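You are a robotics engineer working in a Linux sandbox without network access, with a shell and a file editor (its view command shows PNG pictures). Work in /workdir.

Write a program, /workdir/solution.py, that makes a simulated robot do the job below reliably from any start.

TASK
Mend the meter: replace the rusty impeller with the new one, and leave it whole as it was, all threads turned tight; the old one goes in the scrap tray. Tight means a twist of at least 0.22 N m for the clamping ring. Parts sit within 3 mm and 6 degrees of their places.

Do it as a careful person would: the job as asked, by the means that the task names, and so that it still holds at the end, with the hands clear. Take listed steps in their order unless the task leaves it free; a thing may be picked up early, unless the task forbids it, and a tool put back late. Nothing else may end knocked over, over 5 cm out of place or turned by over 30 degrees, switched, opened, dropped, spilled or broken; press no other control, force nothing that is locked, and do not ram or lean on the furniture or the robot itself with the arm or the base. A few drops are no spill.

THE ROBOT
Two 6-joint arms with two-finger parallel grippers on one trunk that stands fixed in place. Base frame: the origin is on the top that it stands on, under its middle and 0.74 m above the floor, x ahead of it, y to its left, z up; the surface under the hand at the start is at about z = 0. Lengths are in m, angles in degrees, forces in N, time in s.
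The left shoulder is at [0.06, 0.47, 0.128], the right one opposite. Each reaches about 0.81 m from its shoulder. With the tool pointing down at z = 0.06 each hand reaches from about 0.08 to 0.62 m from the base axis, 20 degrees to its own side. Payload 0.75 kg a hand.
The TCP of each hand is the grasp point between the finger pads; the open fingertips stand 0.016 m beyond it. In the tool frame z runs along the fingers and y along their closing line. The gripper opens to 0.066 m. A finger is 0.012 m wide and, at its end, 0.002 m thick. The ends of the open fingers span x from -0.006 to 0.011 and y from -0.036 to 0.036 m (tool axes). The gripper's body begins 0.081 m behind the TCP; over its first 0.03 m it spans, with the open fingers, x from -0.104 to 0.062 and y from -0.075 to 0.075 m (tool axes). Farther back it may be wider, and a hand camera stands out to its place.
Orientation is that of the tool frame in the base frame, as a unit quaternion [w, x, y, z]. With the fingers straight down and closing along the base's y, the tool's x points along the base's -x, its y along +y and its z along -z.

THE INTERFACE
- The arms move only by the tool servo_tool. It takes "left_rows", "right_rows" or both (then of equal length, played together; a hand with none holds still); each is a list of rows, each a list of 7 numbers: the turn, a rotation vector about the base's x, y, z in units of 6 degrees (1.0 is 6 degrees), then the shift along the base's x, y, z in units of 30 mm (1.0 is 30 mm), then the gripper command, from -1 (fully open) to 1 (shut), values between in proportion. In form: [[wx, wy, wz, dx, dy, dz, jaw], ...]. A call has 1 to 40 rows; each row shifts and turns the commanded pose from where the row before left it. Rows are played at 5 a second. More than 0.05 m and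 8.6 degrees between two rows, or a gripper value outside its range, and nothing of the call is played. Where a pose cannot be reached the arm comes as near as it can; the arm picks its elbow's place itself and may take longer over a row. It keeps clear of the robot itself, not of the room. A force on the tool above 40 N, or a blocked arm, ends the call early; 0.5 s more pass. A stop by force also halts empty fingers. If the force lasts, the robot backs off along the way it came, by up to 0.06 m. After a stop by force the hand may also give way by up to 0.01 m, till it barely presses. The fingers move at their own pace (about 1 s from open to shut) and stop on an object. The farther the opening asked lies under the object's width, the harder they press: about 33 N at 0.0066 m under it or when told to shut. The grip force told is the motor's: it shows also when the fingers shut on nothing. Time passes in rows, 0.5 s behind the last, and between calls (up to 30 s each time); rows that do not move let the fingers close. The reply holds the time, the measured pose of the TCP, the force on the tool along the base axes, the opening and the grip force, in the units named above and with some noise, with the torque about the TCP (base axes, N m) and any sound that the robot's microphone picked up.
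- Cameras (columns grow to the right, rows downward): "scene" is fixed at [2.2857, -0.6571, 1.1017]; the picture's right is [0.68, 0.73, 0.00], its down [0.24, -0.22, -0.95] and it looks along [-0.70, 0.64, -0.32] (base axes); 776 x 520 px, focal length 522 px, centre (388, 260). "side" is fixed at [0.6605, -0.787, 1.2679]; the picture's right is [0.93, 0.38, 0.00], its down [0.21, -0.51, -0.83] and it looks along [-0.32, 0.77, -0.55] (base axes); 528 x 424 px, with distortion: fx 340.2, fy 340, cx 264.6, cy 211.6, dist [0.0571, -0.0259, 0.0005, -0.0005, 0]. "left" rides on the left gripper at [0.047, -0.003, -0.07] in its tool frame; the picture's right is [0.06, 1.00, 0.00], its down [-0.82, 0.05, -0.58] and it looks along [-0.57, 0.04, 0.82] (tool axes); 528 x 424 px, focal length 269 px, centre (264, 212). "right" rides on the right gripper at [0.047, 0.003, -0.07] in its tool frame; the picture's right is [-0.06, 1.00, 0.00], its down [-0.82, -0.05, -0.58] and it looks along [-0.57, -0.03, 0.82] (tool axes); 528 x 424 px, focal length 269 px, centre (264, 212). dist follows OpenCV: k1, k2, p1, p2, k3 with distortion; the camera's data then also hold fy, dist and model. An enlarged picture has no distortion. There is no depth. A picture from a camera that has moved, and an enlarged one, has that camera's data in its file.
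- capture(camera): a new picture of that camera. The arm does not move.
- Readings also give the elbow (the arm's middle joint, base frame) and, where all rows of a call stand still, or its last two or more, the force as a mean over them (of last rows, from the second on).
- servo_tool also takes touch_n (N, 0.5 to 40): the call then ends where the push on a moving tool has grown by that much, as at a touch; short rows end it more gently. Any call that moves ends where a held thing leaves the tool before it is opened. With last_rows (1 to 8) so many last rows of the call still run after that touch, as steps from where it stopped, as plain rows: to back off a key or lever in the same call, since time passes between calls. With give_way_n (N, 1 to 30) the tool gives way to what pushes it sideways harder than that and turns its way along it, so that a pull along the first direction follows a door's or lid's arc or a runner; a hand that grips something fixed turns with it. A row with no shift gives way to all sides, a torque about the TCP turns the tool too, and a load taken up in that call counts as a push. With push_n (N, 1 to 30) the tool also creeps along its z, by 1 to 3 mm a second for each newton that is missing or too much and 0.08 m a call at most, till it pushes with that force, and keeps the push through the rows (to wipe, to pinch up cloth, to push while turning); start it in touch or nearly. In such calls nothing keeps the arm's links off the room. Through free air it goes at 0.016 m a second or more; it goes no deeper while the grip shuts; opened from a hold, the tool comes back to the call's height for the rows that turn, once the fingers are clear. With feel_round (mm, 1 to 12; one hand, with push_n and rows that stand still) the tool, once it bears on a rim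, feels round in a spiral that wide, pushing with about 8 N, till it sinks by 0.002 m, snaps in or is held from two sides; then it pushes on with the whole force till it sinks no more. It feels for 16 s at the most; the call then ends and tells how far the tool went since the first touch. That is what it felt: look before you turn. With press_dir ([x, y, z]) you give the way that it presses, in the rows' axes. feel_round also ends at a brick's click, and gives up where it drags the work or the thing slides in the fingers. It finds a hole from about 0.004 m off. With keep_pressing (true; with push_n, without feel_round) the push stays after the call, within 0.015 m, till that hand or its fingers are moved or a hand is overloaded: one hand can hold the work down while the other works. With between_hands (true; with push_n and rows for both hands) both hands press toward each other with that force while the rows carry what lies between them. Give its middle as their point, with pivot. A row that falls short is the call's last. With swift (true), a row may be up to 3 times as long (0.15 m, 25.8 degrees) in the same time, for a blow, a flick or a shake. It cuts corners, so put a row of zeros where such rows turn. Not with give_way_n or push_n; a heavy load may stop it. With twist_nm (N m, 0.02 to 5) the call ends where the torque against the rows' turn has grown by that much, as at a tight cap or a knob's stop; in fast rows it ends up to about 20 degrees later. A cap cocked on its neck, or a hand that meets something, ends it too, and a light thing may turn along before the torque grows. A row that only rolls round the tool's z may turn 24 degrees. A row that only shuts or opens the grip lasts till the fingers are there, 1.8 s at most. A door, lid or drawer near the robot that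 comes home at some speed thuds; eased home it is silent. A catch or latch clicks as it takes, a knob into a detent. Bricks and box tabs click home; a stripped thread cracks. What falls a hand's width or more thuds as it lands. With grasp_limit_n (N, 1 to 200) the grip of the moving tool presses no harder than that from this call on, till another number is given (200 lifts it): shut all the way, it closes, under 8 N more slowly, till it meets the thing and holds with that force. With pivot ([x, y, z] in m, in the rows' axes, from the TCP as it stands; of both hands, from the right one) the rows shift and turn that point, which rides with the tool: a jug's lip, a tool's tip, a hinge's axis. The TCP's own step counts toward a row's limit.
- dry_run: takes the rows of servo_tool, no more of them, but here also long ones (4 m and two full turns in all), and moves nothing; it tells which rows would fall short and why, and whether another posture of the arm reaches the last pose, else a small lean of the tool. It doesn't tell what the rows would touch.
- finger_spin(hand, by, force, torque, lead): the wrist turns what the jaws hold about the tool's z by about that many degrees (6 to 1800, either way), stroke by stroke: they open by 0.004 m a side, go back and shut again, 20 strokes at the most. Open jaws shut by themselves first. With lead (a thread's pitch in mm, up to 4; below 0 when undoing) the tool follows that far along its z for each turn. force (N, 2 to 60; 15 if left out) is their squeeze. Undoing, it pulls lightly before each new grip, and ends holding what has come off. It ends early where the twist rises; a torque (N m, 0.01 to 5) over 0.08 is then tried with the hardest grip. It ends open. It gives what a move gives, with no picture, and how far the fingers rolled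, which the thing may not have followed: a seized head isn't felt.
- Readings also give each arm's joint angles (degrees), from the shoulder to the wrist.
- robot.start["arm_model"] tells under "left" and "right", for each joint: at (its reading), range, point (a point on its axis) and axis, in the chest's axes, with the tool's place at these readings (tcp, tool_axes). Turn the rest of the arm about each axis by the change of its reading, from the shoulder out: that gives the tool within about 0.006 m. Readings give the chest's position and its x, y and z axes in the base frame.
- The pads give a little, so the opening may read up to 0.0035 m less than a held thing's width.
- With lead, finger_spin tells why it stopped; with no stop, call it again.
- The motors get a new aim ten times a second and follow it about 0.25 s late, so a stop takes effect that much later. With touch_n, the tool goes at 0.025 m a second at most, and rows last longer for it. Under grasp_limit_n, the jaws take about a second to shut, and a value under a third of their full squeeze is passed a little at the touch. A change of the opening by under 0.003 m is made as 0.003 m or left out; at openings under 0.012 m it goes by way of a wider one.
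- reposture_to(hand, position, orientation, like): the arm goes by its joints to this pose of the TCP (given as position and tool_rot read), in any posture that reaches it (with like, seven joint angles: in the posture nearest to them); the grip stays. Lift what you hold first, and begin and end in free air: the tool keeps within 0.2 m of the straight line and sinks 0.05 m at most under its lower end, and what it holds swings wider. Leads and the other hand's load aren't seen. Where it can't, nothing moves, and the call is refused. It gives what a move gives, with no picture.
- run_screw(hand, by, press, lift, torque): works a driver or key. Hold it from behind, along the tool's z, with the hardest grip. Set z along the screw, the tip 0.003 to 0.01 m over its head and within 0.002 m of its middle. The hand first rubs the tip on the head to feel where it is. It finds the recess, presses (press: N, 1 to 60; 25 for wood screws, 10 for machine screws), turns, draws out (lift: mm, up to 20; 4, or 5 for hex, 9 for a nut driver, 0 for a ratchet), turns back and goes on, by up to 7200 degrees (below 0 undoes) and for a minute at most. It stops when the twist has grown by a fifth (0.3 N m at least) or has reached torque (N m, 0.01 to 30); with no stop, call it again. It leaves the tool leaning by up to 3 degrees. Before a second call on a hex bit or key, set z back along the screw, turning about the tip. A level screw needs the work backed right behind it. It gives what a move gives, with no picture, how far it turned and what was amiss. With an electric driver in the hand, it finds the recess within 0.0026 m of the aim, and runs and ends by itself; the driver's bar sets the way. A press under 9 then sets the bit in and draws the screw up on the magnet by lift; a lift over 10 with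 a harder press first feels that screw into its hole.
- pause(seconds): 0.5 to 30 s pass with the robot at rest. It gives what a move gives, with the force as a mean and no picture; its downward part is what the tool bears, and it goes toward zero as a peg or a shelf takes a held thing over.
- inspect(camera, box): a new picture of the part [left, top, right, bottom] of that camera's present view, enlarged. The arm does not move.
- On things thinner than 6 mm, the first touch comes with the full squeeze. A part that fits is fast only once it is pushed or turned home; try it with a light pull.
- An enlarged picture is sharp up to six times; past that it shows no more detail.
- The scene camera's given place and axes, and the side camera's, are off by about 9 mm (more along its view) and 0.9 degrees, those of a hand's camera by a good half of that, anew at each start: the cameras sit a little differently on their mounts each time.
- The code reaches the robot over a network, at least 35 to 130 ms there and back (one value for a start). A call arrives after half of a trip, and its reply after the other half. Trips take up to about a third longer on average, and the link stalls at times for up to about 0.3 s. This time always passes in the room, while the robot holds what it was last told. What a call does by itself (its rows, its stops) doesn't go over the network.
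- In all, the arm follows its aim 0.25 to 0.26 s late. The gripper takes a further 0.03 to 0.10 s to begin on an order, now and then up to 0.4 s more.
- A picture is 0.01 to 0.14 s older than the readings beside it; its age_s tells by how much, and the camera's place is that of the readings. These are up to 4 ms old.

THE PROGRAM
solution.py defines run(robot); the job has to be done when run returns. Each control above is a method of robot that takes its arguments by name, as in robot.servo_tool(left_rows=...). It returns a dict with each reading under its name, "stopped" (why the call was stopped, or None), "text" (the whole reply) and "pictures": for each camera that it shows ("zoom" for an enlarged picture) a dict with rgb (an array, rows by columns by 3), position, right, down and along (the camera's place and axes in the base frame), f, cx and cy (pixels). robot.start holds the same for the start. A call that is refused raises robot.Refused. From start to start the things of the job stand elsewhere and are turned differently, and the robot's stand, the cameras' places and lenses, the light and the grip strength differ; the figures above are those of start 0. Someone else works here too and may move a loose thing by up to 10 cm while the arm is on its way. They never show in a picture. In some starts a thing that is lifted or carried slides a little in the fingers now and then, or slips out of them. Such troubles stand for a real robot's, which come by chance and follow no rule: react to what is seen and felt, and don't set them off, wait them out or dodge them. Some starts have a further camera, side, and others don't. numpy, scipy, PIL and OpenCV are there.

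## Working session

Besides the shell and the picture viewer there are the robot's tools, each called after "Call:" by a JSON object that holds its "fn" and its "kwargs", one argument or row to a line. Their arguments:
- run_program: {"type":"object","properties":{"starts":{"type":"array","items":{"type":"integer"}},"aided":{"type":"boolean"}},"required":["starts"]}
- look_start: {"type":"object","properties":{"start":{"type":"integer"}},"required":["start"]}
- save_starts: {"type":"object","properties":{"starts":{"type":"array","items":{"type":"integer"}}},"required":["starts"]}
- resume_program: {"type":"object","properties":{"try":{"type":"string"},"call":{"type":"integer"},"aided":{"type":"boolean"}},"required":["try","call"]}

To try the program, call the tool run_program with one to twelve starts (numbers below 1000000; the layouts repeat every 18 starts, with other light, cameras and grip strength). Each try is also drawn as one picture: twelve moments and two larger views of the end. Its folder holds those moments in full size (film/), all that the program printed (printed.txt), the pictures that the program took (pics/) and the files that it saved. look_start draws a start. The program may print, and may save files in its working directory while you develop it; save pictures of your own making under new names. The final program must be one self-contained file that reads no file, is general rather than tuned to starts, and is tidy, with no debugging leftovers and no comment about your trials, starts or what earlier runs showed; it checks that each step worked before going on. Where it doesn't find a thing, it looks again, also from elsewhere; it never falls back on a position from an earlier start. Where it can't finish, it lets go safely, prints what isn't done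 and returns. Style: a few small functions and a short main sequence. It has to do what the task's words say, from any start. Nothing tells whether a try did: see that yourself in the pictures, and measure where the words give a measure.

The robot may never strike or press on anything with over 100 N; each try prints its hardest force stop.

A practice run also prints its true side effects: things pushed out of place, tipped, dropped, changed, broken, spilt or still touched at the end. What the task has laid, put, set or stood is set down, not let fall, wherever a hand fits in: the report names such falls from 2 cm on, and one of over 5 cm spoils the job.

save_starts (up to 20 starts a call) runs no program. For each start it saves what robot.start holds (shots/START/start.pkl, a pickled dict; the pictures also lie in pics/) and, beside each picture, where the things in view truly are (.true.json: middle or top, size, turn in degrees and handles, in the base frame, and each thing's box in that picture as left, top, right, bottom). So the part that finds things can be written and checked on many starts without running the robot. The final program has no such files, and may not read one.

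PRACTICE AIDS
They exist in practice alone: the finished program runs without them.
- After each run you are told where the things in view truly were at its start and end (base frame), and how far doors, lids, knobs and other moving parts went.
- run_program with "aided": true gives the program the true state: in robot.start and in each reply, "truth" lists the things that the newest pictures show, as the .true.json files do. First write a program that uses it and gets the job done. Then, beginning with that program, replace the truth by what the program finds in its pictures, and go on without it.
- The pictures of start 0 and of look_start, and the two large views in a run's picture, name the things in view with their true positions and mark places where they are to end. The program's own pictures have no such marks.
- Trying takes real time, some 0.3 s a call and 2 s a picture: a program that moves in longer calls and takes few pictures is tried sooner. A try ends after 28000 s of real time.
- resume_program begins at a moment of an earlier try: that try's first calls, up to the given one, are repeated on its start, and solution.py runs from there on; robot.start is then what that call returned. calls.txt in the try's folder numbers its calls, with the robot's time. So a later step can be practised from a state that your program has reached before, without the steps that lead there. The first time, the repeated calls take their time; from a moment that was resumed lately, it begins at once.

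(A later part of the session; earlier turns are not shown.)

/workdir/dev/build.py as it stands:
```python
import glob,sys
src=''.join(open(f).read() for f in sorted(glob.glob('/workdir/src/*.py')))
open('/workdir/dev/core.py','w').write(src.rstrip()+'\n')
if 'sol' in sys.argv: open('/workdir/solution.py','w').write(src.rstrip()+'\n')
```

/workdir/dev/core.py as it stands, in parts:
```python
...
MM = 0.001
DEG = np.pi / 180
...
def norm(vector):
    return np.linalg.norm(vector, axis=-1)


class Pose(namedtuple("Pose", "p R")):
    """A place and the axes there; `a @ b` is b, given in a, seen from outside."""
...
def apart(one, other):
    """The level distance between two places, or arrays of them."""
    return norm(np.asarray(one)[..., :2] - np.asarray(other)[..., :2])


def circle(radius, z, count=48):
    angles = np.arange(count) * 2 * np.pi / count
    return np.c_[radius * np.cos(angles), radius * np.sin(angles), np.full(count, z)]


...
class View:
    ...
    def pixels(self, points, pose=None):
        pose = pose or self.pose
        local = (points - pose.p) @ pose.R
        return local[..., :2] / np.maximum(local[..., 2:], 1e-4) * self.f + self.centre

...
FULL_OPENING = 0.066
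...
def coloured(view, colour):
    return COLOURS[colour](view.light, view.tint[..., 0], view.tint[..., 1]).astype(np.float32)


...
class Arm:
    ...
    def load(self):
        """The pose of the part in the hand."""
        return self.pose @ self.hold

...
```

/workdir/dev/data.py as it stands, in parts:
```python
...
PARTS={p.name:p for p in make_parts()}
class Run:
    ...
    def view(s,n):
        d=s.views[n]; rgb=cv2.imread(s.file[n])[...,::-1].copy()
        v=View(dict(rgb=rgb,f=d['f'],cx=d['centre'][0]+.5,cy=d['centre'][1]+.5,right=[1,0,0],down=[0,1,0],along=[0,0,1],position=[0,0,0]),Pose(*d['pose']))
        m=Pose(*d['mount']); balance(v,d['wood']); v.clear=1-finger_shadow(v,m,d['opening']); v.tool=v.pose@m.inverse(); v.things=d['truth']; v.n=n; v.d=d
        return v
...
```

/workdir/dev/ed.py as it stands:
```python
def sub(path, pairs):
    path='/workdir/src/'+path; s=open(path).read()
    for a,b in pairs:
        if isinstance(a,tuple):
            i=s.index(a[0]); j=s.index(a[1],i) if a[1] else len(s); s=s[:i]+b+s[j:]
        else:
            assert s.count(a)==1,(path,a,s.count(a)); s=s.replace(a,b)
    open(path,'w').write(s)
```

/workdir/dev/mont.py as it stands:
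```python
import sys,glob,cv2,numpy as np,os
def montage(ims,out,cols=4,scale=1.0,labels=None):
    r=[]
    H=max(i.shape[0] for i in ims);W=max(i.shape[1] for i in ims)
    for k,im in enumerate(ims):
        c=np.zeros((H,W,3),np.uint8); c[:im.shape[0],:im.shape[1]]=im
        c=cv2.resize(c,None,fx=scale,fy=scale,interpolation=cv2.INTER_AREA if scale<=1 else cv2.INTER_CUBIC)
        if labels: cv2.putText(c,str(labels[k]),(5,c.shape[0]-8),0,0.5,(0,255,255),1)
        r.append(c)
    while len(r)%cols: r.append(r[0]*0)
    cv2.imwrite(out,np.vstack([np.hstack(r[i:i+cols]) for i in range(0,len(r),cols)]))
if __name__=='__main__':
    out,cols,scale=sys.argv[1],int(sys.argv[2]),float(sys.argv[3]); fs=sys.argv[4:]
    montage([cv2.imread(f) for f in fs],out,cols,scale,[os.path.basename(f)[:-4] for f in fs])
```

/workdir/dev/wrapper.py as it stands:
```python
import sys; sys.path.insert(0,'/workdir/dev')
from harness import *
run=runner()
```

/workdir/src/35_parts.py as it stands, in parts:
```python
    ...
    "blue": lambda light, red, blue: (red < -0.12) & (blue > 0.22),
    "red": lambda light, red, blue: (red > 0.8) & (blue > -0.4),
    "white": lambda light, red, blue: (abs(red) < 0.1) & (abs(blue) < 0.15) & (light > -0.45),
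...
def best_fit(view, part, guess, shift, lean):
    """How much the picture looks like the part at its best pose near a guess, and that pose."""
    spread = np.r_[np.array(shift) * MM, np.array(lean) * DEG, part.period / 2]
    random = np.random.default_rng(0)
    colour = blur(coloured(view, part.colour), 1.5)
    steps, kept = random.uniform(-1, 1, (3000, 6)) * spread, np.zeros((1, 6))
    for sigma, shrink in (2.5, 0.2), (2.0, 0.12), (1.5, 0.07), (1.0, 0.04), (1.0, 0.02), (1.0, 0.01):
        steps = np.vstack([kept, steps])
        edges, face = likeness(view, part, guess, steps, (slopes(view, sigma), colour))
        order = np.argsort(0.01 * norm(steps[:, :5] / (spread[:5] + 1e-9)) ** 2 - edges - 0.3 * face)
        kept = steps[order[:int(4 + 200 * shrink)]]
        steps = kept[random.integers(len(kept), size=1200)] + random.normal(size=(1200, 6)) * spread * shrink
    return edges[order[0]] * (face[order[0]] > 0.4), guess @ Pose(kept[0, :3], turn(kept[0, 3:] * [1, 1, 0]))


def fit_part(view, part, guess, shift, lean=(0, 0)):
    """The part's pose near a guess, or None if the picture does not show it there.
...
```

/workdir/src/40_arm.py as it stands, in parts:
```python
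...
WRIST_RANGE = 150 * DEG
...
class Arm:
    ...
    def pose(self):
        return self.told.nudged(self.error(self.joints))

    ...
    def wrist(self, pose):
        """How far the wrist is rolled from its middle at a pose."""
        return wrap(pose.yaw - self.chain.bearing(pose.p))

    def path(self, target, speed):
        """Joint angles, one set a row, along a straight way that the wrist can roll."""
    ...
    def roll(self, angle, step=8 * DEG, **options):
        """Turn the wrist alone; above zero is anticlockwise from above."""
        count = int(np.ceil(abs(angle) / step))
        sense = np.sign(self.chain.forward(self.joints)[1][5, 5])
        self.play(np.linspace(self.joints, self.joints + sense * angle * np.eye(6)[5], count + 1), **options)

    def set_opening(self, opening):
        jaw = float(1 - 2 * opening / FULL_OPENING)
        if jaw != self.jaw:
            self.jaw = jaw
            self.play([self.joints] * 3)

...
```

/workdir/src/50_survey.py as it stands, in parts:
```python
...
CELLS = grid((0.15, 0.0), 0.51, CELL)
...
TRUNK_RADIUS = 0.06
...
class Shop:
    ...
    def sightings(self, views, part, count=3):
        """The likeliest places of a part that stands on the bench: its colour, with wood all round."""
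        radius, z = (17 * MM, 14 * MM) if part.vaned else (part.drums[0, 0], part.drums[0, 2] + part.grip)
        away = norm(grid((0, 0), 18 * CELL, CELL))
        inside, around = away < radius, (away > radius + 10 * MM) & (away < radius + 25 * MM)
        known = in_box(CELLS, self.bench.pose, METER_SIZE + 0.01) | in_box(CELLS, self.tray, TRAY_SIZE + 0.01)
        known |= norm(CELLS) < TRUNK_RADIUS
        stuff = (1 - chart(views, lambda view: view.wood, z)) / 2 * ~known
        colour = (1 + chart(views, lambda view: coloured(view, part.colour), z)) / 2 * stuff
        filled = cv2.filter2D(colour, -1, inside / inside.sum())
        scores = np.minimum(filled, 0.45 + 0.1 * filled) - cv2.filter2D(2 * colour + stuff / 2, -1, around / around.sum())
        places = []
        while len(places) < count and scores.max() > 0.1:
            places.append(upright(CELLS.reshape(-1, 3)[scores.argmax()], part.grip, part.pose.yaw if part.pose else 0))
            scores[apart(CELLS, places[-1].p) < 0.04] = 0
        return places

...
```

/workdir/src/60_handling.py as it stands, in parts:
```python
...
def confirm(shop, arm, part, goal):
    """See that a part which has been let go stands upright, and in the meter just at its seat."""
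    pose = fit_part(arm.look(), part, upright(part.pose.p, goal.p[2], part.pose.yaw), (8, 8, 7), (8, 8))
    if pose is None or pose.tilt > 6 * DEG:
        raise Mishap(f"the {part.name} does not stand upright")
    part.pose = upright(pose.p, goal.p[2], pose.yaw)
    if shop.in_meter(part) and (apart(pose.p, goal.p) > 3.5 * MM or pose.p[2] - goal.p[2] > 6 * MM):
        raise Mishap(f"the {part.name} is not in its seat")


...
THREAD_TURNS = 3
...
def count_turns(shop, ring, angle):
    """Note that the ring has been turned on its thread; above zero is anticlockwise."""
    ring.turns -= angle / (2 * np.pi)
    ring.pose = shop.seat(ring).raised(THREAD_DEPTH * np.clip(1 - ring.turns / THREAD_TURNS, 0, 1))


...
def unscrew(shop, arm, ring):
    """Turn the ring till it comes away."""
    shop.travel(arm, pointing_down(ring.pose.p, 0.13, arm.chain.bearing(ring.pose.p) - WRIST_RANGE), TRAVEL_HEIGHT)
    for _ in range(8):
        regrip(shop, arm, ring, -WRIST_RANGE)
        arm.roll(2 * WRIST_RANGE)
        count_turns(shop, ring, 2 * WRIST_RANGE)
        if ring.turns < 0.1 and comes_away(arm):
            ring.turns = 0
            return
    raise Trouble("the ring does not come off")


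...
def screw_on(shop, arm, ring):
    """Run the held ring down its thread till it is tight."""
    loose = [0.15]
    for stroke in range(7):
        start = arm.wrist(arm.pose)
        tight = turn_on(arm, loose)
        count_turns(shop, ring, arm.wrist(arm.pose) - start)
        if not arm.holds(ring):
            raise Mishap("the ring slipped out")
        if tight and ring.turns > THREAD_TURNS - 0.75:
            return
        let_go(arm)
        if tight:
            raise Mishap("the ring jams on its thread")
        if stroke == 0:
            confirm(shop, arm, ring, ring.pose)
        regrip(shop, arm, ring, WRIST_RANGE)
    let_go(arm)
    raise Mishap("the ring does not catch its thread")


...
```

```bash
cd /workdir && cat > dev/ringz.py <<'E'
import pickle,glob,sys
for d in sorted(sum([glob.glob(f'/workdir/runs/{a}*') for a in sys.argv[1:]],[])):
    V=pickle.load(open(d+'/views.pkl','rb')); m=V['meter'][0]; out=[];last=None
    for v in V['views']:
        t=v['truth'].get('ring')
        if t and abs(t['centre'][0]-m[0])+abs(t['centre'][1]-m[1])<.02 and t['foot_top_z'][0]<.07:
            s=(round(t['foot_top_z'][0]*1000),int(t['yaw']))
            if s!=last: out.append(f"{v['n']}:{s[0]}/{s[1]}")
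            last=s
    print(d[-12:],' '.join(out))
E
python3 dev/ringz.py 035 033; grep -h -A1 "roll r 5.236\|roll l 5.236" runs/035_start11[0-4]/log.txt | grep -B1 glide | cut -c1-130
```

```text
033_start100 52:58/90 108:59/29 121:61/-32 134:62/-93 310:63/-155 316:61/-93 334:60/-33 348:59/27 359:58/-155
033_start101 54:58/45 111:59/-15 124:61/-77 137:62/-137 360:63/41 366:61/102 384:60/162 398:59/-136 421:58/41
033_start102 67:58/-45 107:59/-105 120:61/-164 133:62/135 314:63/-44 320:61/16 338:60/77 352:59/136 372:58/-45
033_start103 53:58/-135 109:59/166 122:61/105 135:62/45 312:63/-45 318:61/16 336:60/76 350:59/138 371:58/-46
033_start104 55:58/-45 111:59/-105 124:61/-167 137:62/132 345:63/31 351:62/94 369:60/155 383:59/-146 403:58/30
033_start105 54:58/90 111:59/27 124:61/-34 137:62/-95 325:63/64 331:61/126 349:60/-174 363:59/-114 384:58/63
033_start106 54:58/90 110:59/27 123:61/-35 136:62/-95 321:63/94 327:61/155 346:60/-144 360:59/-84 377:58/93
033_start107 50:58/-135 121:59/165 134:61/105 147:62/42 328:63/-70 334:61/-10 352:60/53 366:59/114 385:58/-71
033_start108 54:58/90 110:59/27 123:61/-35 136:62/-97 318:63/164 324:61/-136 342:60/-73 356:59/-10 374:58/164
033_start109 55:58/90 111:59/27 124:61/-34 137:62/-94 348:63/79 354:61/139 371:60/-160 385:59/-100 400:58/78
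035_start110 65:58/135 110:59/72 123:61/11 136:62/-50 323:63/-161 329:61/-101 347:60/-41 361:59/19 384:58/-162
035_start111 54:58/90 110:59/27 123:61/-34 136:62/-95 321:63/64 327:61/125 345:60/-174 359:59/-114 379:58/63
035_start112 54:58/90 110:59/26 123:61/-38 136:62/-99 326:63/180 332:62/-118 350:60/-50 364:59/11 385:58/178
035_start113 50:58/45 106:59/-15 119:61/-77 132:62/-137 375:63/122 381:61/-177 399:60/-115 413:59/-54 434:58/122
035_start114 54:58/90 110:59/27 123:61/-34 136:62/-95 317:63/122 323:61/-178 341:60/-117 355:59/-56 374:58/122
035_start115 55:58/90 111:59/29 124:61/-33 137:62/-94 385:66/139 409:66/-161 439:65/139
035_start116 67:58/-45 107:59/-106 120:61/-166 133:62/133 146:63/71 163:63/53 411:63/-127 417:61/-66 435:60/-6 449:59/56 472:58/-127
035_start117 54:58/90 110:59/25 122:61/-37 135:62/-98 321:63/179 327:61/-119 345:60/-57 359:59/2 373:58/179
035_start118 51:58/90 107:59/29 120:61/-32 133:62/-92 308:63/-157 314:62/-93 332:60/-32 346:59/27 362:58/-157
035_start201 53:58/90 109:59/27 122:61/-34 135:62/-95 318:63/-176 324:61/-115 342:60/-53 356:59/8 371:58/-177
 142  242.9       roll l 5.236 p[242.6  32.3  79.4] wr149 F[-1.2  5.7  3.6] T-0.11 w56.5
 143  244.1       glide l miss [-0.3  0.7 -2.6  0.2  0.1  0.3] p[242.3  33.   92.8] wr150 F[ 0.8  0.9 -6.3] T-0.09 w56.5
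--
 142  237.2       roll r 5.236 p[243.6  -0.6  78.1] wr149 F[-2.2 -3.6  3.1] T-0.14 w56.3
 143  238.4       glide r miss [ 0.9 -0.6 -2.8 -0.3 -0.1  0.5] p[244.4  -1.3  91.3] wr149 F[ 0.   0.1 -7.4] T-0.1 w56.3
--
 142  223.3       roll l 5.236 p[243.3   0.2  80.6] wr149 F[0.  1.8 5.2] T-0.16 w56.6
 143  224.6       glide l miss [-0.3  0.2 -3.6  0.3  0.2  0.7] p[243.    0.4  92.9] wr150 F[ 0.1  2.  -6.8] T-0.06 w56.6
--
 138  233.9       roll r 5.236 p[ 177.3 -105.8   79.7] wr150 F[ 0.2 -1.1  4.1] T-0.15 w56.6
 139  235.2       glide r miss [-0.5 -0.6 -2.1 -0.3  0.1  0.3] p[ 176.8 -106.4   93.6] wr150 F[ 0.   1.  -6.3] T-0.12 w56.6
--
 142  224.4       roll l 5.236 p[241.6  48.1  80. ] wr150 F[ 0.9 -1.1  4.8] T-0.16 w56.5
 143  225.6       glide l miss [ 0.4 -0.4 -2.4  0.1 -0.1  0.5] p[242.   47.7  93.6] wr151 F[ 0.4 -0.6 -6.5] T-0.01 w56.5
```

```bash
cd /workdir && cp dev/wrapper.py solution.py; grep -n "survey" runs/035_start113/log.txt | cut -c1-220; awk '$1>=225 && $1<=262' runs/035_start113/log.txt | grep -v "glide\|roll" | cut -c1-170; cat dev/fv2.py; python3 dev/fv2.py 035_start115 294 310 322 374 385 409 445 
```

```text
30:  37   62.4  survey ([ 177.4 -106.8    0. ] y45 t0.0) [0.173, -0.103, 0.077] tray ([114. 153.   0.] y42 t0.0) [0.113, 0.156, 0.015] new ([ 72. -75.  52.] y-0 t0.0) [0.067, -0.067, 0.025]
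 226  347.9       look 226 [-0.2 -0.4 -0.1  0.1 -0.   0.1] 
 226  347.9     FIT rusty impeller pic 226 [0.52] step [-0.3  0.1  0.   0.   0.   0. ] err [ 3.8 -5.2  0. ] tilt 0.0/0 yaw 45/45.0
 231  354.4       set_opening l 0 p[165.3  38.4  50.5] wr62 F[-1.4  0.   4.6] T0.11 w11.8
 233  357.1   put left rusty impeller ([114. 153.  56.] y45 t0.0)
 233  357.1    lower left ([114. 153.  56.] y45 t0.0)
 237  360.2       look 237 [ 0.1 -1.3  0.7  0.  -0.   0. ] 
 237  360.2     FIT rusty impeller pic 237 [0.56 0.56] step [-0.2  0.2  0.2  0.   0.   0. ] err [ 3.1 -6.6 -0.8] tilt 0.2/0 yaw -14/46.0
 237  360.2     XX Mishap the scrap tray is not where it was
 237  360.2   PRINT Trying again: the scrap tray is not where it was
 237  360.2   recover rusty impeller
 238  362.2    sweep left 0.2
 254  381.7   put left rusty impeller ([117. 144.  56.] y45 t0.0)
 254  381.7    lower left ([117. 144.  56.] y45 t0.0)
 258  391.2       look 258 [-0.1 -0.1  0.  -0.   0.   0. ] 
 258  391.2     FIT rusty impeller pic 258 [0.57 0.57] step [-0.1  0.2  0.3  0.   0.   0. ] err [ 2.7 -6.5 -0.3] tilt 0.6/0 yaw -14/46.0
 260  393.5       look 260 [ 0.2  0.1 -0.   0.1 -0.   0. ] 
 260  393.5     FIT rusty impeller pic 260 [0.55 0.55] step [-0.4  0.1  1.2  0.   0.   0. ] err [ 2.9 -6.5  1.7] tilt 0.0/0 yaw -14/46.0
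from data import *
R=Run(sys.argv[1]); ims=[]
for n in map(int,sys.argv[2:]):
    v=R.view(n); fs=[f for f in R.fits if f['n']==n and f['result']]
    if fs:
        f=fs[-1]; r=Pose(*f['result']); im=draw(v,PARTS[f['part']],r,size=500,r=1.25*v.f*.034/norm(r.p-v.pose.p))
    else: im=cv2.resize(v.rgb[:,52:476,::-1],(500,500))
    cv2.putText(im,str(n),(4,14),0,.5,(255,255,255),1); ims.append(im)
while len(ims)%3: ims.append(ims[0]*0)
cv2.imwrite('/workdir/my/t.png',np.vstack([np.hstack(ims[i:i+3]) for i in range(0,len(ims),3)]))
```

View /workdir/my/t.png

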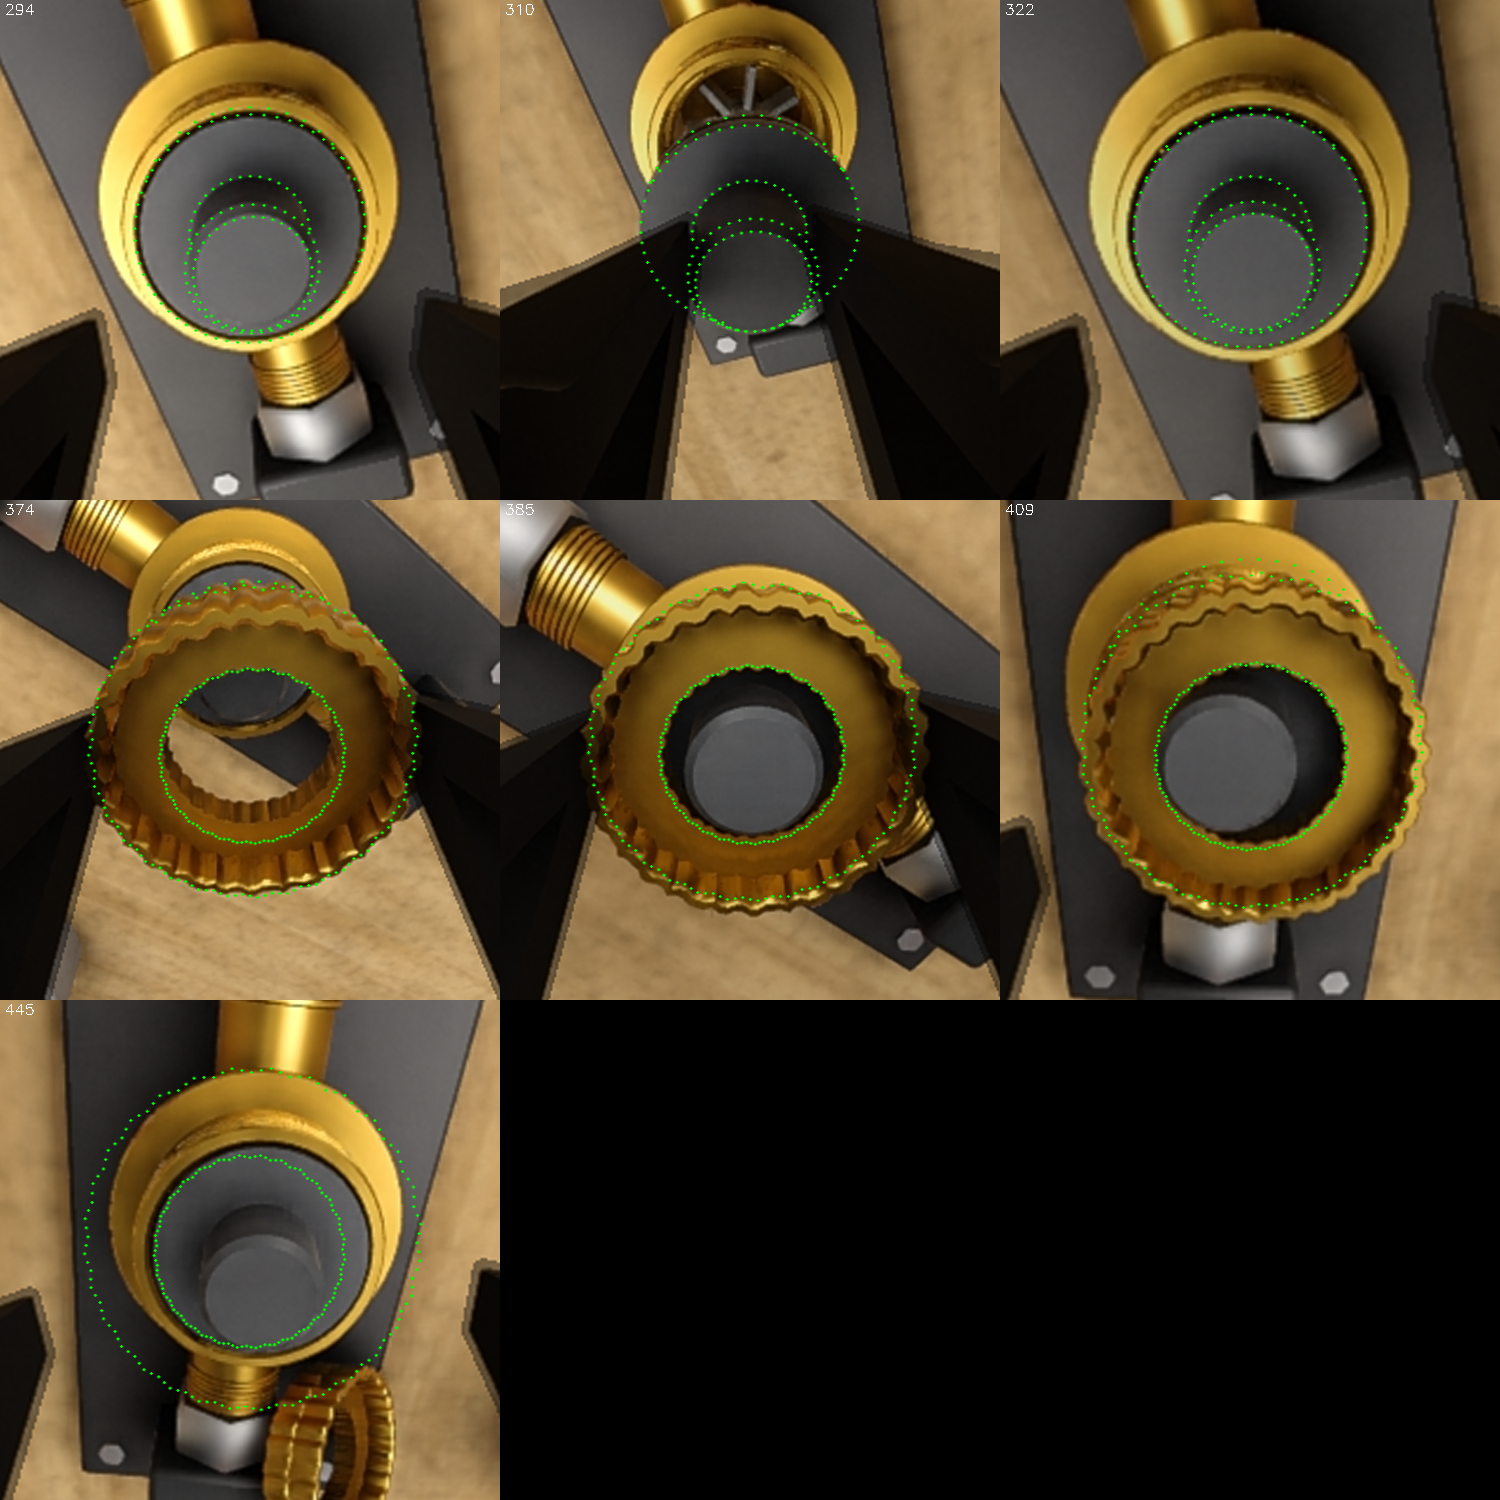

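```bash
cd /workdir && cat dev/data.py; cat > dev/t1.py <<'E'
from data import *
R=Run('035_start113'); ims=[]
for n in (237,258,296,300):
    v=R.view(n); m=coloured(v,'red' if n<290 else 'white'); im=v.rgb[...,::-1].copy()
    im2=im.copy(); im2[m>0]=(0,255,0)
    if n<290:
      for p in v.pixels(np.vstack([circle(s*.03,.004) for s in(.3,.65,1)])+[.114,.153,0]): cv2.circle(im2,tuple(p.round().astype(int).tolist()),1,(255,0,0),-1)
    ims.append(np.vstack([im,im2]))
cv2.imwrite('/workdir/my/t.png',cv2.resize(np.hstack(ims),None,fx=.7,fy=.7))
E
cd dev && python3 t1.py
```

```text
import sys; sys.path.insert(0,'/workdir/dev')
from core import *
import pickle, time, glob, json, os
from mont import montage
np.set_printoptions(precision=4, suppress=True, linewidth=200)
U=np.repeat([1000,57.3],3)
HEIGHT={'hood':.054,'register':.026,'ring':.016,'plate':.028,'new impeller':.05,'rusty impeller':.05}
PARTS={p.name:p for p in make_parts()}
class Run:
    def __init__(s,run):
        s.dir=f'/workdir/runs/{run}'; s.name=run; s.d=pickle.load(open(s.dir+'/views.pkl','rb')); s.views={v['n']:v for v in s.d['views']}; s.fits=s.d['fits']
        s.files=sorted([f for f in glob.glob(s.dir+'/pics/*.png') if not os.path.basename(f).startswith('000')],key=lambda f:int(os.path.basename(f).split('_')[0]))
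        s.file=dict(zip(list(s.views)[::-1],s.files[::-1]))
    def view(s,n):
        d=s.views[n]; rgb=cv2.imread(s.file[n])[...,::-1].copy()
        v=View(dict(rgb=rgb,f=d['f'],cx=d['centre'][0]+.5,cy=d['centre'][1]+.5,right=[1,0,0],down=[0,1,0],along=[0,0,1],position=[0,0,0]),Pose(*d['pose']))
        m=Pose(*d['mount']); balance(v,d['wood']); v.clear=1-finger_shadow(v,m,d['opening']); v.tool=v.pose@m.inverse(); v.things=d['truth']; v.n=n; v.d=d
        return v
def true_pose(p,t): return upright(t['centre'],t['centre'][2]-HEIGHT[p.name]/2+p.grip,t['yaw']*DEG)
def draw(v,p,pose,r=None,size=300,dots=True):
    c=v.pixels(pose.place([0,0,-p.grip/2])); r=r or 1.5*v.f*.034/norm(pose.p-v.pose.p); k=size/2/r
    im=cv2.warpAffine(v.rgb[...,::-1]*(.6+.4*v.clear[...,None]),np.array([[k,0,size/2-k*c[0]],[0,k,size/2-k*c[1]]]),(size,size),flags=cv2.INTER_CUBIC).clip(0,255).astype(np.uint8)
    P=p.edges[:,0]; P=P[p.shows(P,pose.inverse().place(v.pose.p))]
    for q in (v.pixels(pose.place(P))-c)*k+size/2 if dots else []: cv2.circle(im,(int(q[0]*16),int(q[1]*16)),14,(0,255,0),-1,cv2.LINE_AA,4)
    return im
```

View /workdir/my/t.png

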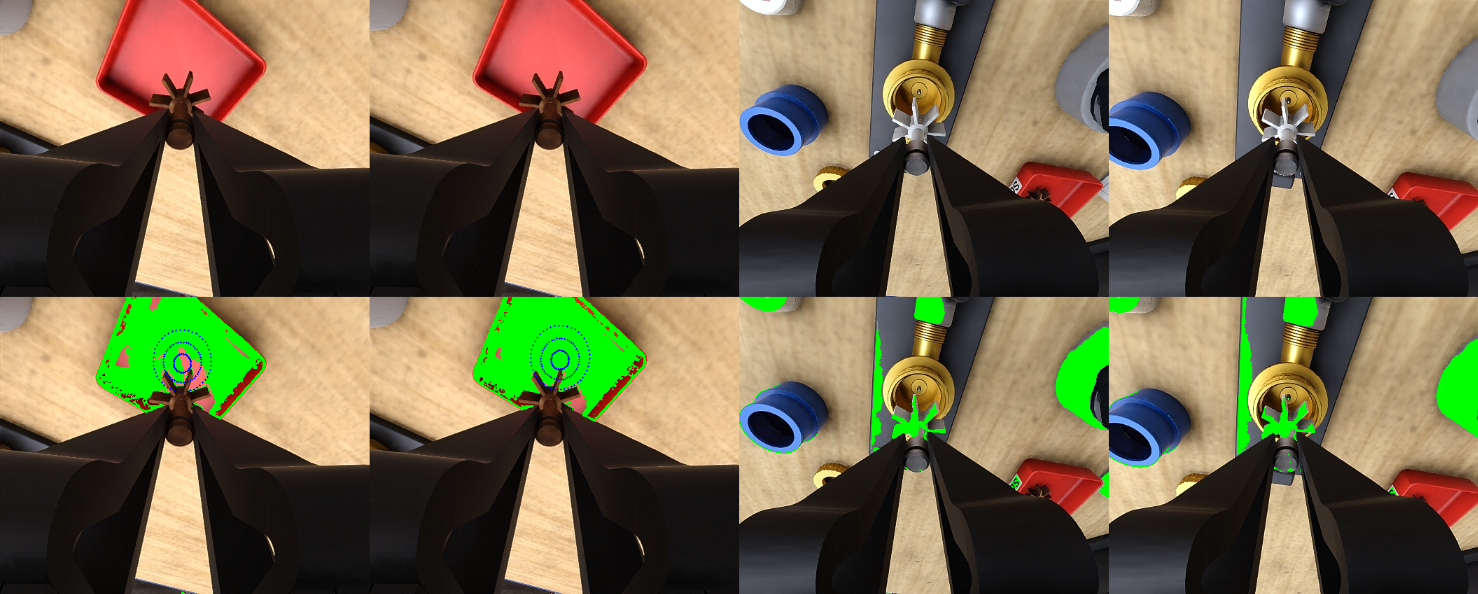

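```bash
cd /workdir && python3 - <<'E'
import sys; sys.path.insert(0,'dev')
from ed import sub
sub('40_arm.py',[("jaw = float(1 - 2 * opening / FULL_OPENING)","jaw = float(1 - 2 * min(opening / FULL_OPENING, 1))")])
sub('35_parts.py',[('(red > 0.8) & (blue > -0.4)','(red > 0.5) & (blue > -0.4) & (red + blue > 0.45)'),
("edges[order[0]] * (face[order[0]] > 0.4)","edges[order[0]] * min(0.6 + face[order[0]], 1)")])
sub('50_survey.py',[("        known |= norm(CELLS) < TRUNK_RADIUS\n","""        known |= norm(CELLS) < TRUNK_RADIUS
        for other in self.parts:
            if other is not part and other.pose:
                known |= apart(CELLS, other.pose.p) < other.width / 2 + 0.01
"""),
("        places = []\n        while","        if part.pose:\n            scores /= 1 + (apart(CELLS, part.pose.p) / 0.25) ** 4\n        places = []\n        while")])
sub('60_handling.py',[("""        arm.roll(2 * WRIST_RANGE)
        count_turns(shop, ring, 2 * WRIST_RANGE)
""","""        start = arm.wrist(arm.pose)
        arm.roll(2 * WRIST_RANGE, twist_nm=1.0 if ring.turns > THREAD_TURNS - 0.2 else 0.25)
        count_turns(shop, ring, arm.wrist(arm.pose) - start)
""")])
E
python3 dev/build.py; cat > dev/t1.py <<'E'
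from data import *
import collections
res=collections.defaultdict(list)
for d in sorted(glob.glob('/workdir/runs/03[35]*')):
    R=Run(os.path.basename(d)); m=R.d['meter'][0]
    for f in R.fits:
        if f['args'] and tuple(f['args'][0])==(8,8,7) and f['truth'] and f['truth']['tilt']<20:
            v=R.view(f['n']); p=PARTS[f['part']]; g=Pose(*f['guess']); inm=apart(g.p,m)<.01
            if not inm: continue
            old=Pose(*f['result']); r=fit_part(v,p,g,(8,8,0),(8,8))
            res[p.name].append([apart(old.p,m)*1e3,(old.p[2]-g.p[2])*1e3,old.tilt/DEG]+([apart(r.p,m)*1e3,r.tilt/DEG] if r else [99,99]))
for k,a in res.items(): a=np.array(a); print(k,len(a),'mean',a.mean(0).round(1),'max',a.max(0).round(1))
E
cd dev; time python3 t1.py
```

```text
new impeller 20 mean [0.8 0.8 0.3 0.8 0.2] max [2.1 3.1 1.7 1.7 1.9]
plate 21 mean [0.8 1.9 0.1 0.4 0.1] max [1.4 6.1 2.  0.9 2.5]
ring 38 mean [0.4 0.1 0.  0.3 0. ] max [0.7 2.1 0.  0.9 0. ]
register 17 mean [0.7 0.7 0.  0.7 0. ] max [1.3 1.5 0.  1.1 0. ]
hood 17 mean [ 0.4 -0.5  0.   0.5  0. ] max [0.9 0.4 0.  1.2 0. ]
real	1m36.772s
user	1m27.703s
sys	0m8.597s
```

```bash
cd /workdir && python3 - <<'E'
import sys; sys.path.insert(0,'dev')
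from ed import sub
sub('60_handling.py',[("(8, 8, 7), (8, 8))","(8, 8, 0), (8, 8))"),
("(apart(pose.p, goal.p) > 3.5 * MM or pose.p[2] - goal.p[2] > 6 * MM):","apart(pose.p, goal.p) > 3 * MM:")])
E
python3 dev/build.py; rm -rf runs/0[01]*/pics runs/02*/pics
```

```text
(no output)
```

Call:
{"fn": "run_program", "kwargs": {
  "starts": [119,120,121,122,123,124,125,126,127,128,129,130],
  "aided": true
}}

```text
start 119: the program ran to its end; ended at 754 s after 531 calls; force stops 0; side effects: none; picture: runs/038_start119/film.png
truly, at the start (base frame, m): new impeller middle [0.117, 0.008, 0.025], turned 20.0 degrees; meter register middle [0.173, -0.103, 0.087], turned 45.0 degrees; meter hood middle [0.173, -0.103, 0.077], turned 45.0 degrees; scrap top [0.113, 0.156, 0.004], turned 45.0 degrees; scrap tray middle [0.113, 0.156, 0.015], turned 45.0 degrees
truly, at the end (base frame, m): new impeller middle [0.173, -0.102, 0.053], turned 15.0 degrees; sealing plate middle [0.173, -0.102, 0.07], turned 45.0 degrees; meter register middle [0.173, -0.102, 0.087], turned 47.0 degrees; meter hood middle [0.173, -0.103, 0.077], turned 45.0 degrees; rusty impeller middle [0.116, 0.153, 0.029], turned 47.0 degrees; scrap top [0.113, 0.156, 0.004], turned 45.0 degrees
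Trying again: the rusty impeller is not where it was
The meter is mended.

start 120: the program ran to its end; ended at 694 s after 446 calls; force stops 0; side effects: none; picture: runs/038_start120/film.png
truly, at the start (base frame, m): new impeller middle [0.126, -0.04, 0.025], turned 89.0 degrees; meter register middle [0.18, -0.244, 0.087], turned -45.0 degrees; meter hood middle [0.18, -0.244, 0.077], turned -45.0 degrees; scrap top [0.438, -0.184, 0.004], turned -45.0 degrees; scrap tray middle [0.438, -0.184, 0.015], turned -45.0 degrees
truly, at the end (base frame, m): new impeller middle [0.181, -0.243, 0.053], turned 89.0 degrees; meter register middle [0.18, -0.243, 0.087], turned -46.0 degrees; meter hood middle [0.18, -0.244, 0.077], turned -43.0 degrees; rusty impeller middle [0.443, -0.183, 0.029], turned -45.0 degrees; scrap top [0.438, -0.184, 0.004], turned -45.0 degrees; scrap tray middle [0.438, -0.184, 0.015], turned -45.0 degrees
The meter is mended.

start 121: the program ran to its end; ended at 668 s after 431 calls; force stops 0; side effects: none; picture: runs/038_start121/film.png
truly, at the start (base frame, m): new impeller middle [0.31, 0.193, 0.025], turned -112.0 degrees; meter register middle [0.18, 0.244, 0.087], turned -135.0 degrees; meter hood middle [0.18, 0.244, 0.077], turned -135.0 degrees; scrap top [0.24, -0.014, 0.004], turned -135.0 degrees
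truly, at the end (base frame, m): new impeller middle [0.181, 0.243, 0.053], turned -112.0 degrees; meter register middle [0.18, 0.244, 0.087], turned -135.0 degrees; meter hood middle [0.18, 0.244, 0.077], turned -135.0 degrees; rusty impeller middle [0.245, -0.014, 0.029], turned -135.0 degrees; scrap top [0.24, -0.014, 0.004], turned -135.0 degrees
The meter is mended.

start 122: the program ran to its end; ended at 693 s after 471 calls; force stops 0; side effects: none; picture: runs/038_start122/film.png
truly, at the start (base frame, m): new impeller middle [0.136, -0.109, 0.025], turned -7.0 degrees; meter hood middle [0.11, -0.244, 0.077], turned -45.0 degrees; scrap top [0.368, -0.184, 0.004], turned -45.0 degrees; scrap tray middle [0.368, -0.184, 0.015], turned -45.0 degrees
truly, at the end (base frame, m): new impeller middle [0.11, -0.244, 0.053], turned -6.0 degrees; meter hood middle [0.11, -0.244, 0.077], turned -45.0 degrees; rusty impeller middle [0.37, -0.181, 0.029], turned -44.0 degrees; scrap top [0.368, -0.184, 0.004], turned -45.0 degrees; scrap tray middle [0.368, -0.184, 0.015], turned -45.0 degrees
Trying again: the ring is not where it was
The meter is mended.

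start 123: the program ran to its end; ended at 718 s after 456 calls; force stops 0; side effects: none; picture: runs/038_start123/film.png
truly, at the start (base frame, m): new impeller middle [0.095, 0.03, 0.025], turned -147.0 degrees; meter register middle [0.245, 0.0, 0.087], turned 90.0 degrees; meter hood middle [0.245, 0.0, 0.077], turned 90.0 degrees; scrap top [0.02, 0.14, 0.004], turned 90.0 degrees; scrap tray middle [0.02, 0.14, 0.015], turned 90.0 degrees
truly, at the end (base frame, m): meter register middle [0.245, 0.0, 0.087], turned 91.0 degrees; meter hood middle [0.245, 0.0, 0.077], turned 91.0 degrees; rusty impeller middle [0.014, 0.141, 0.029], turned 89.0 degrees; scrap top [0.02, 0.14, 0.004], turned 90.0 degrees
The meter is mended.

start 124: the program ran to its end; ended at 686 s after 449 calls; force stops 0; side effects: none; picture: runs/038_start124/film.png
truly, at the start (base frame, m): new impeller middle [0.039, -0.191, 0.025], turned 97.0 degrees; meter register middle [0.245, 0.0, 0.087], turned 90.0 degrees; meter hood middle [0.245, 0.0, 0.077], turned 90.0 degrees; scrap top [0.02, 0.14, 0.004], turned 90.0 degrees; scrap tray middle [0.02, 0.14, 0.015], turned 90.0 degrees
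truly, at the end (base frame, m): new impeller middle [0.246, 0.001, 0.053], turned 98.0 degrees; meter register middle [0.245, 0.0, 0.087], turned 87.0 degrees; meter hood middle [0.245, 0.0, 0.077], turned 89.0 degrees; rusty impeller middle [0.015, 0.142, 0.029], turned 90.0 degrees; scrap top [0.02, 0.14, 0.004], turned 90.0 degrees
The meter is mended.

start 125: the program ran to its end; ended at 678 s after 461 calls; force stops 0; side effects: none; picture: runs/038_start125/film.png
truly, at the start (base frame, m): meter hood middle [0.11, 0.244, 0.077], turned -135.0 degrees; scrap top [0.17, -0.014, 0.004], turned -135.0 degrees
truly, at the end (base frame, m): meter register middle [0.11, 0.243, 0.087], turned -133.0 degrees; meter hood middle [0.11, 0.244, 0.077], turned -135.0 degrees; rusty impeller middle [0.163, -0.015, 0.029], turned -135.0 degrees; scrap top [0.17, -0.014, 0.004], turned -135.0 degrees
Trying again: the register is not where it was
The meter is mended.

start 126: the program ran to its end; ended at 699 s after 447 calls; force stops 0; side effects: none; picture: runs/038_start126/film.png
truly, at the start (base frame, m): new impeller middle [0.141, -0.167, 0.025], turned 99.0 degrees; meter register middle [0.245, 0.0, 0.087], turned 90.0 degrees; meter hood middle [0.245, 0.0, 0.077], turned 90.0 degrees; scrap top [0.02, 0.14, 0.004], turned 90.0 degrees; scrap tray middle [0.02, 0.14, 0.015], turned 90.0 degrees
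truly, at the end (base frame, m): new impeller middle [0.246, 0.001, 0.053], turned 99.0 degrees; meter register middle [0.246, 0.0, 0.087], turned 91.0 degrees; meter hood middle [0.245, 0.0, 0.077], turned 91.0 degrees; rusty impeller middle [0.012, 0.143, 0.029], turned 90.0 degrees; scrap top [0.02, 0.14, 0.004], turned 90.0 degrees
The meter is mended.

start 127: the program ran to its end; ended at 669 s after 453 calls; force stops 0; side effects: none; picture: runs/038_start127/film.png
truly, at the start (base frame, m): new impeller middle [0.129, -0.061, 0.025], turned -60.0 degrees; meter register middle [0.245, 0.0, 0.087], turned 90.0 degrees; meter hood middle [0.245, 0.0, 0.077], turned 90.0 degrees; scrap top [0.02, 0.14, 0.004], turned 90.0 degrees; scrap tray middle [0.02, 0.14, 0.015], turned 90.0 degrees
truly, at the end (base frame, m): new impeller middle [0.246, -0.001, 0.053], turned -60.0 degrees; sealing plate middle [0.245, 0.0, 0.07], turned 90.0 degrees; meter register middle [0.245, 0.0, 0.087], turned 91.0 degrees; meter hood middle [0.245, 0.0, 0.077], turned 91.0 degrees; rusty impeller middle [0.013, 0.14, 0.029], turned 90.0 degrees; scrap top [0.02, 0.14, 0.004], turned 90.0 degrees
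The meter is mended.

start 128: the program ran to its end; ended at 684 s after 456 calls; force stops 0; side effects: none; picture: runs/038_start128/film.png
truly, at the start (base frame, m): new impeller middle [0.15, -0.16, 0.025], turned 50.0 degrees; meter register middle [0.244, 0.032, 0.087], turned 135.0 degrees; meter hood middle [0.244, 0.032, 0.077], turned 135.0 degrees; scrap top [0.151, -0.028, 0.004], turned 135.0 degrees; scrap tray middle [0.151, -0.028, 0.015], turned 135.0 degrees
truly, at the end (base frame, m): new impeller middle [0.245, 0.032, 0.053], turned 50.0 degrees; meter register middle [0.245, 0.032, 0.087], turned 134.0 degrees; meter hood middle [0.244, 0.032, 0.077], turned 134.0 degrees; rusty impeller middle [0.151, -0.025, 0.029], turned 123.0 degrees; scrap top [0.151, -0.028, 0.004], turned 135.0 degrees
The meter is mended.

start 129: the program ran to its end; ended at 690 s after 456 calls; force stops 0; side effects: none; picture: runs/038_start129/film.png
truly, at the start (base frame, m): new impeller middle [0.149, -0.082, 0.025], turned 137.0 degrees; meter register middle [0.245, 0.0, 0.087], turned 90.0 degrees; meter hood middle [0.245, 0.0, 0.077], turned 90.0 degrees; scrap top [0.02, 0.14, 0.004], turned 90.0 degrees; scrap tray middle [0.02, 0.14, 0.015], turned 90.0 degrees
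truly, at the end (base frame, m): new impeller middle [0.245, 0.001, 0.053], turned 135.0 degrees; meter register middle [0.246, 0.001, 0.087], turned 90.0 degrees; meter hood middle [0.245, 0.0, 0.077], turned 90.0 degrees; rusty impeller middle [0.013, 0.142, 0.029], turned 90.0 degrees; scrap top [0.02, 0.14, 0.004], turned 90.0 degrees
The meter is mended.

start 130: the program ran to its end; ended at 705 s after 457 calls; force stops 0; side effects: none; picture: runs/038_start130/film.png
truly, at the start (base frame, m): new impeller middle [0.123, -0.055, 0.025], turned 176.0 degrees; meter register middle [0.245, 0.0, 0.087], turned 90.0 degrees; meter hood middle [0.245, 0.0, 0.077], turned 90.0 degrees; scrap top [0.02, 0.14, 0.004], turned 90.0 degrees; scrap tray middle [0.02, 0.14, 0.015], turned 90.0 degrees
truly, at the end (base frame, m): new impeller middle [0.245, 0.001, 0.053], turned 177.0 degrees; meter register middle [0.245, -0.001, 0.087], turned 89.0 degrees; meter hood middle [0.245, 0.0, 0.077], turned 89.0 degrees; rusty impeller middle [0.015, 0.142, 0.029], turned 90.0 degrees; scrap top [0.02, 0.14, 0.004], turned 90.0 degrees
The meter is mended.
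```

```bash
cd /workdir; python3 dev/sm.py 038 2>&1 | cut -c1-170 | grep -v "File\|Traceback"
```

```text
== 038_start119  cpu 68 rss 393
   scrap rusty |  229 339.1 NOFIT rusty impeller pic 229 [0.04] step ([282.3 24.6 52. ] y45 t0.0) TRUE [0.362, 0.065, 0.025] tilt 0
   scrap rusty |  229 339.1 XX Mishap the rusty impeller is not where it was
   refit new |  303 428.9 FIT new impeller pic 303 [0.41 0.44] step [ 1.7 1.2 1.3 -3.8 3.7 -0. ] err [-3.8 -2.4 0.6] tilt 5.1/0 yaw 46/20.0
   refit new |  307 432.7 FIT new impeller pic 307 [0.41 0.46] step [ 2.4 2.1 -1.3 -7. 7. -0. ] err [-3.7 -1.9 -0.8] tilt 4.3/6 yaw 45/19.0
   refit new |  312 438.3 FIT new impeller pic 312 [0.32 0.43] step [ -1.2 -0.6 7.4 -10.1 10.2 -0. ] err [-7. -3.3 6.6] tilt 4.7/10 yaw 45/19.0
   slide refit new  315
   refit new |  316 442.9 FIT new impeller pic 316 [0.35 0.63] step [-1.6 -2. -6.4 -7.1 7.2 0.1] err [-4.1 -1.9 -0.7] tilt 5.1/5 yaw 45/19.0
   slide refit new  319
   refit new |  320 447.5 FIT new impeller pic 320 [0.33 0.59] step [ 0. -0.2 -1.2 -5.2 5.4 0. ] err [-4.1 -1.7 -1.2] tilt 2.8/2 yaw 44/18.0
   slide refit new  323
   refit new |  324 451.8 FIT new impeller pic 324 [0.32 0.57] step [-0.3 -0.3 1.4 -3.7 4. -0. ] err [-4.7 -2.2 -0.2] tilt 1.1/2 yaw 43/16.0
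   slide refit new  330
   twist (0.17, 0.78) maxFz 20.1 unlocated 0
== 038_start120  cpu 56 rss 350
   twist (0.1, 0.55) maxFz 10.8 unlocated 0
== 038_start121  cpu 60 rss 346
   refit register |  380 603.9 FIT register pic 380 [0.44 0.33] step [ -0.5 1.3 -16.9 0.6 -0.5 135. ] err [3.9 2.3 2.1] tilt 0.3/0 yaw 44/-135.0
   twist (0.19, 0.67) maxFz 9.6 unlocated 0
== 038_start122  cpu 60 rss 349
   refit ring |  295 416.5 NOFIT ring pic 295 [0.04] step ([-132.1 -144.1 19. ] y-32 t0.0) TRUE [-0.136, -0.066, 0.008] tilt 0
   refit ring |  295 416.5 XX Mishap the ring is not where it was
   twist (0.13, 0.61) maxFz 8.7 unlocated 0
== 038_start123  cpu 59 rss 350
   scrap rusty |  210 335.9 FIT rusty impeller pic 210 [0.52 0.52] step [-1.2 0.5 3. 0. 0. 0. ] err [-1.2 -3.2 1.7] tilt 0.4/1 yaw -15/90.0
   twist (0.16, 0.73) maxFz 11.0 unlocated 0
== 038_start124  cpu 59 rss 351
   twist (0.19, 0.64) maxFz 9.2 unlocated 0
== 038_start125  cpu 60 rss 348
   refit register |  374 570.6 NOFIT register pic 374 [0.03] step ([302.1 263. 21. ] y47 t0.0) TRUE [0.367, 0.242, 0.013] tilt 0
   refit register |  374 570.6 XX Mishap the register is not where it was
   twist (0.12, 0.64) maxFz 12.3 unlocated 0
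== 038_start126  cpu 60 rss 349
   twist (0.15, 0.59) maxFz 12.1 unlocated 0
== 038_start127  cpu 58 rss 349
   refit ring |  322 453.9 FIT ring pic 322 [0.52 0.53] step [-1.7 -1.3 -3.2 0. 0. 0. ] err [-1.8 -3.7 -2.6] tilt 0.2/0 yaw -142/94.0
   twist (0.11, 0.58) maxFz 10.8 unlocated 0
== 038_start128  cpu 58 rss 343
   refit ring |  326 466.0 FIT ring pic 326 [0.55 0.55] step [ 0. -0. -3.3 0. 0. 0. ] err [-0.6 -0.7 -0.4] tilt 0.2/0 yaw 83/-131.0
   twist (0.13, 0.61) maxFz 11.8 unlocated 0
== 038_start129  cpu 60 rss 321
   twist (0.17, 0.95) maxFz 11.8 unlocated 0
== 038_start130  cpu 59 rss 325
   refit plate |  294 440.9 FIT plate pic 294 [0.54 0.56] step [-0.6 0.9 0. -3. -2.3 0. ] err [-1.4 -0.1 0. ] tilt 3.8/2 yaw 89/90.0
   twist (0.15, 0.63) maxFz 11.1 unlocated 0
```

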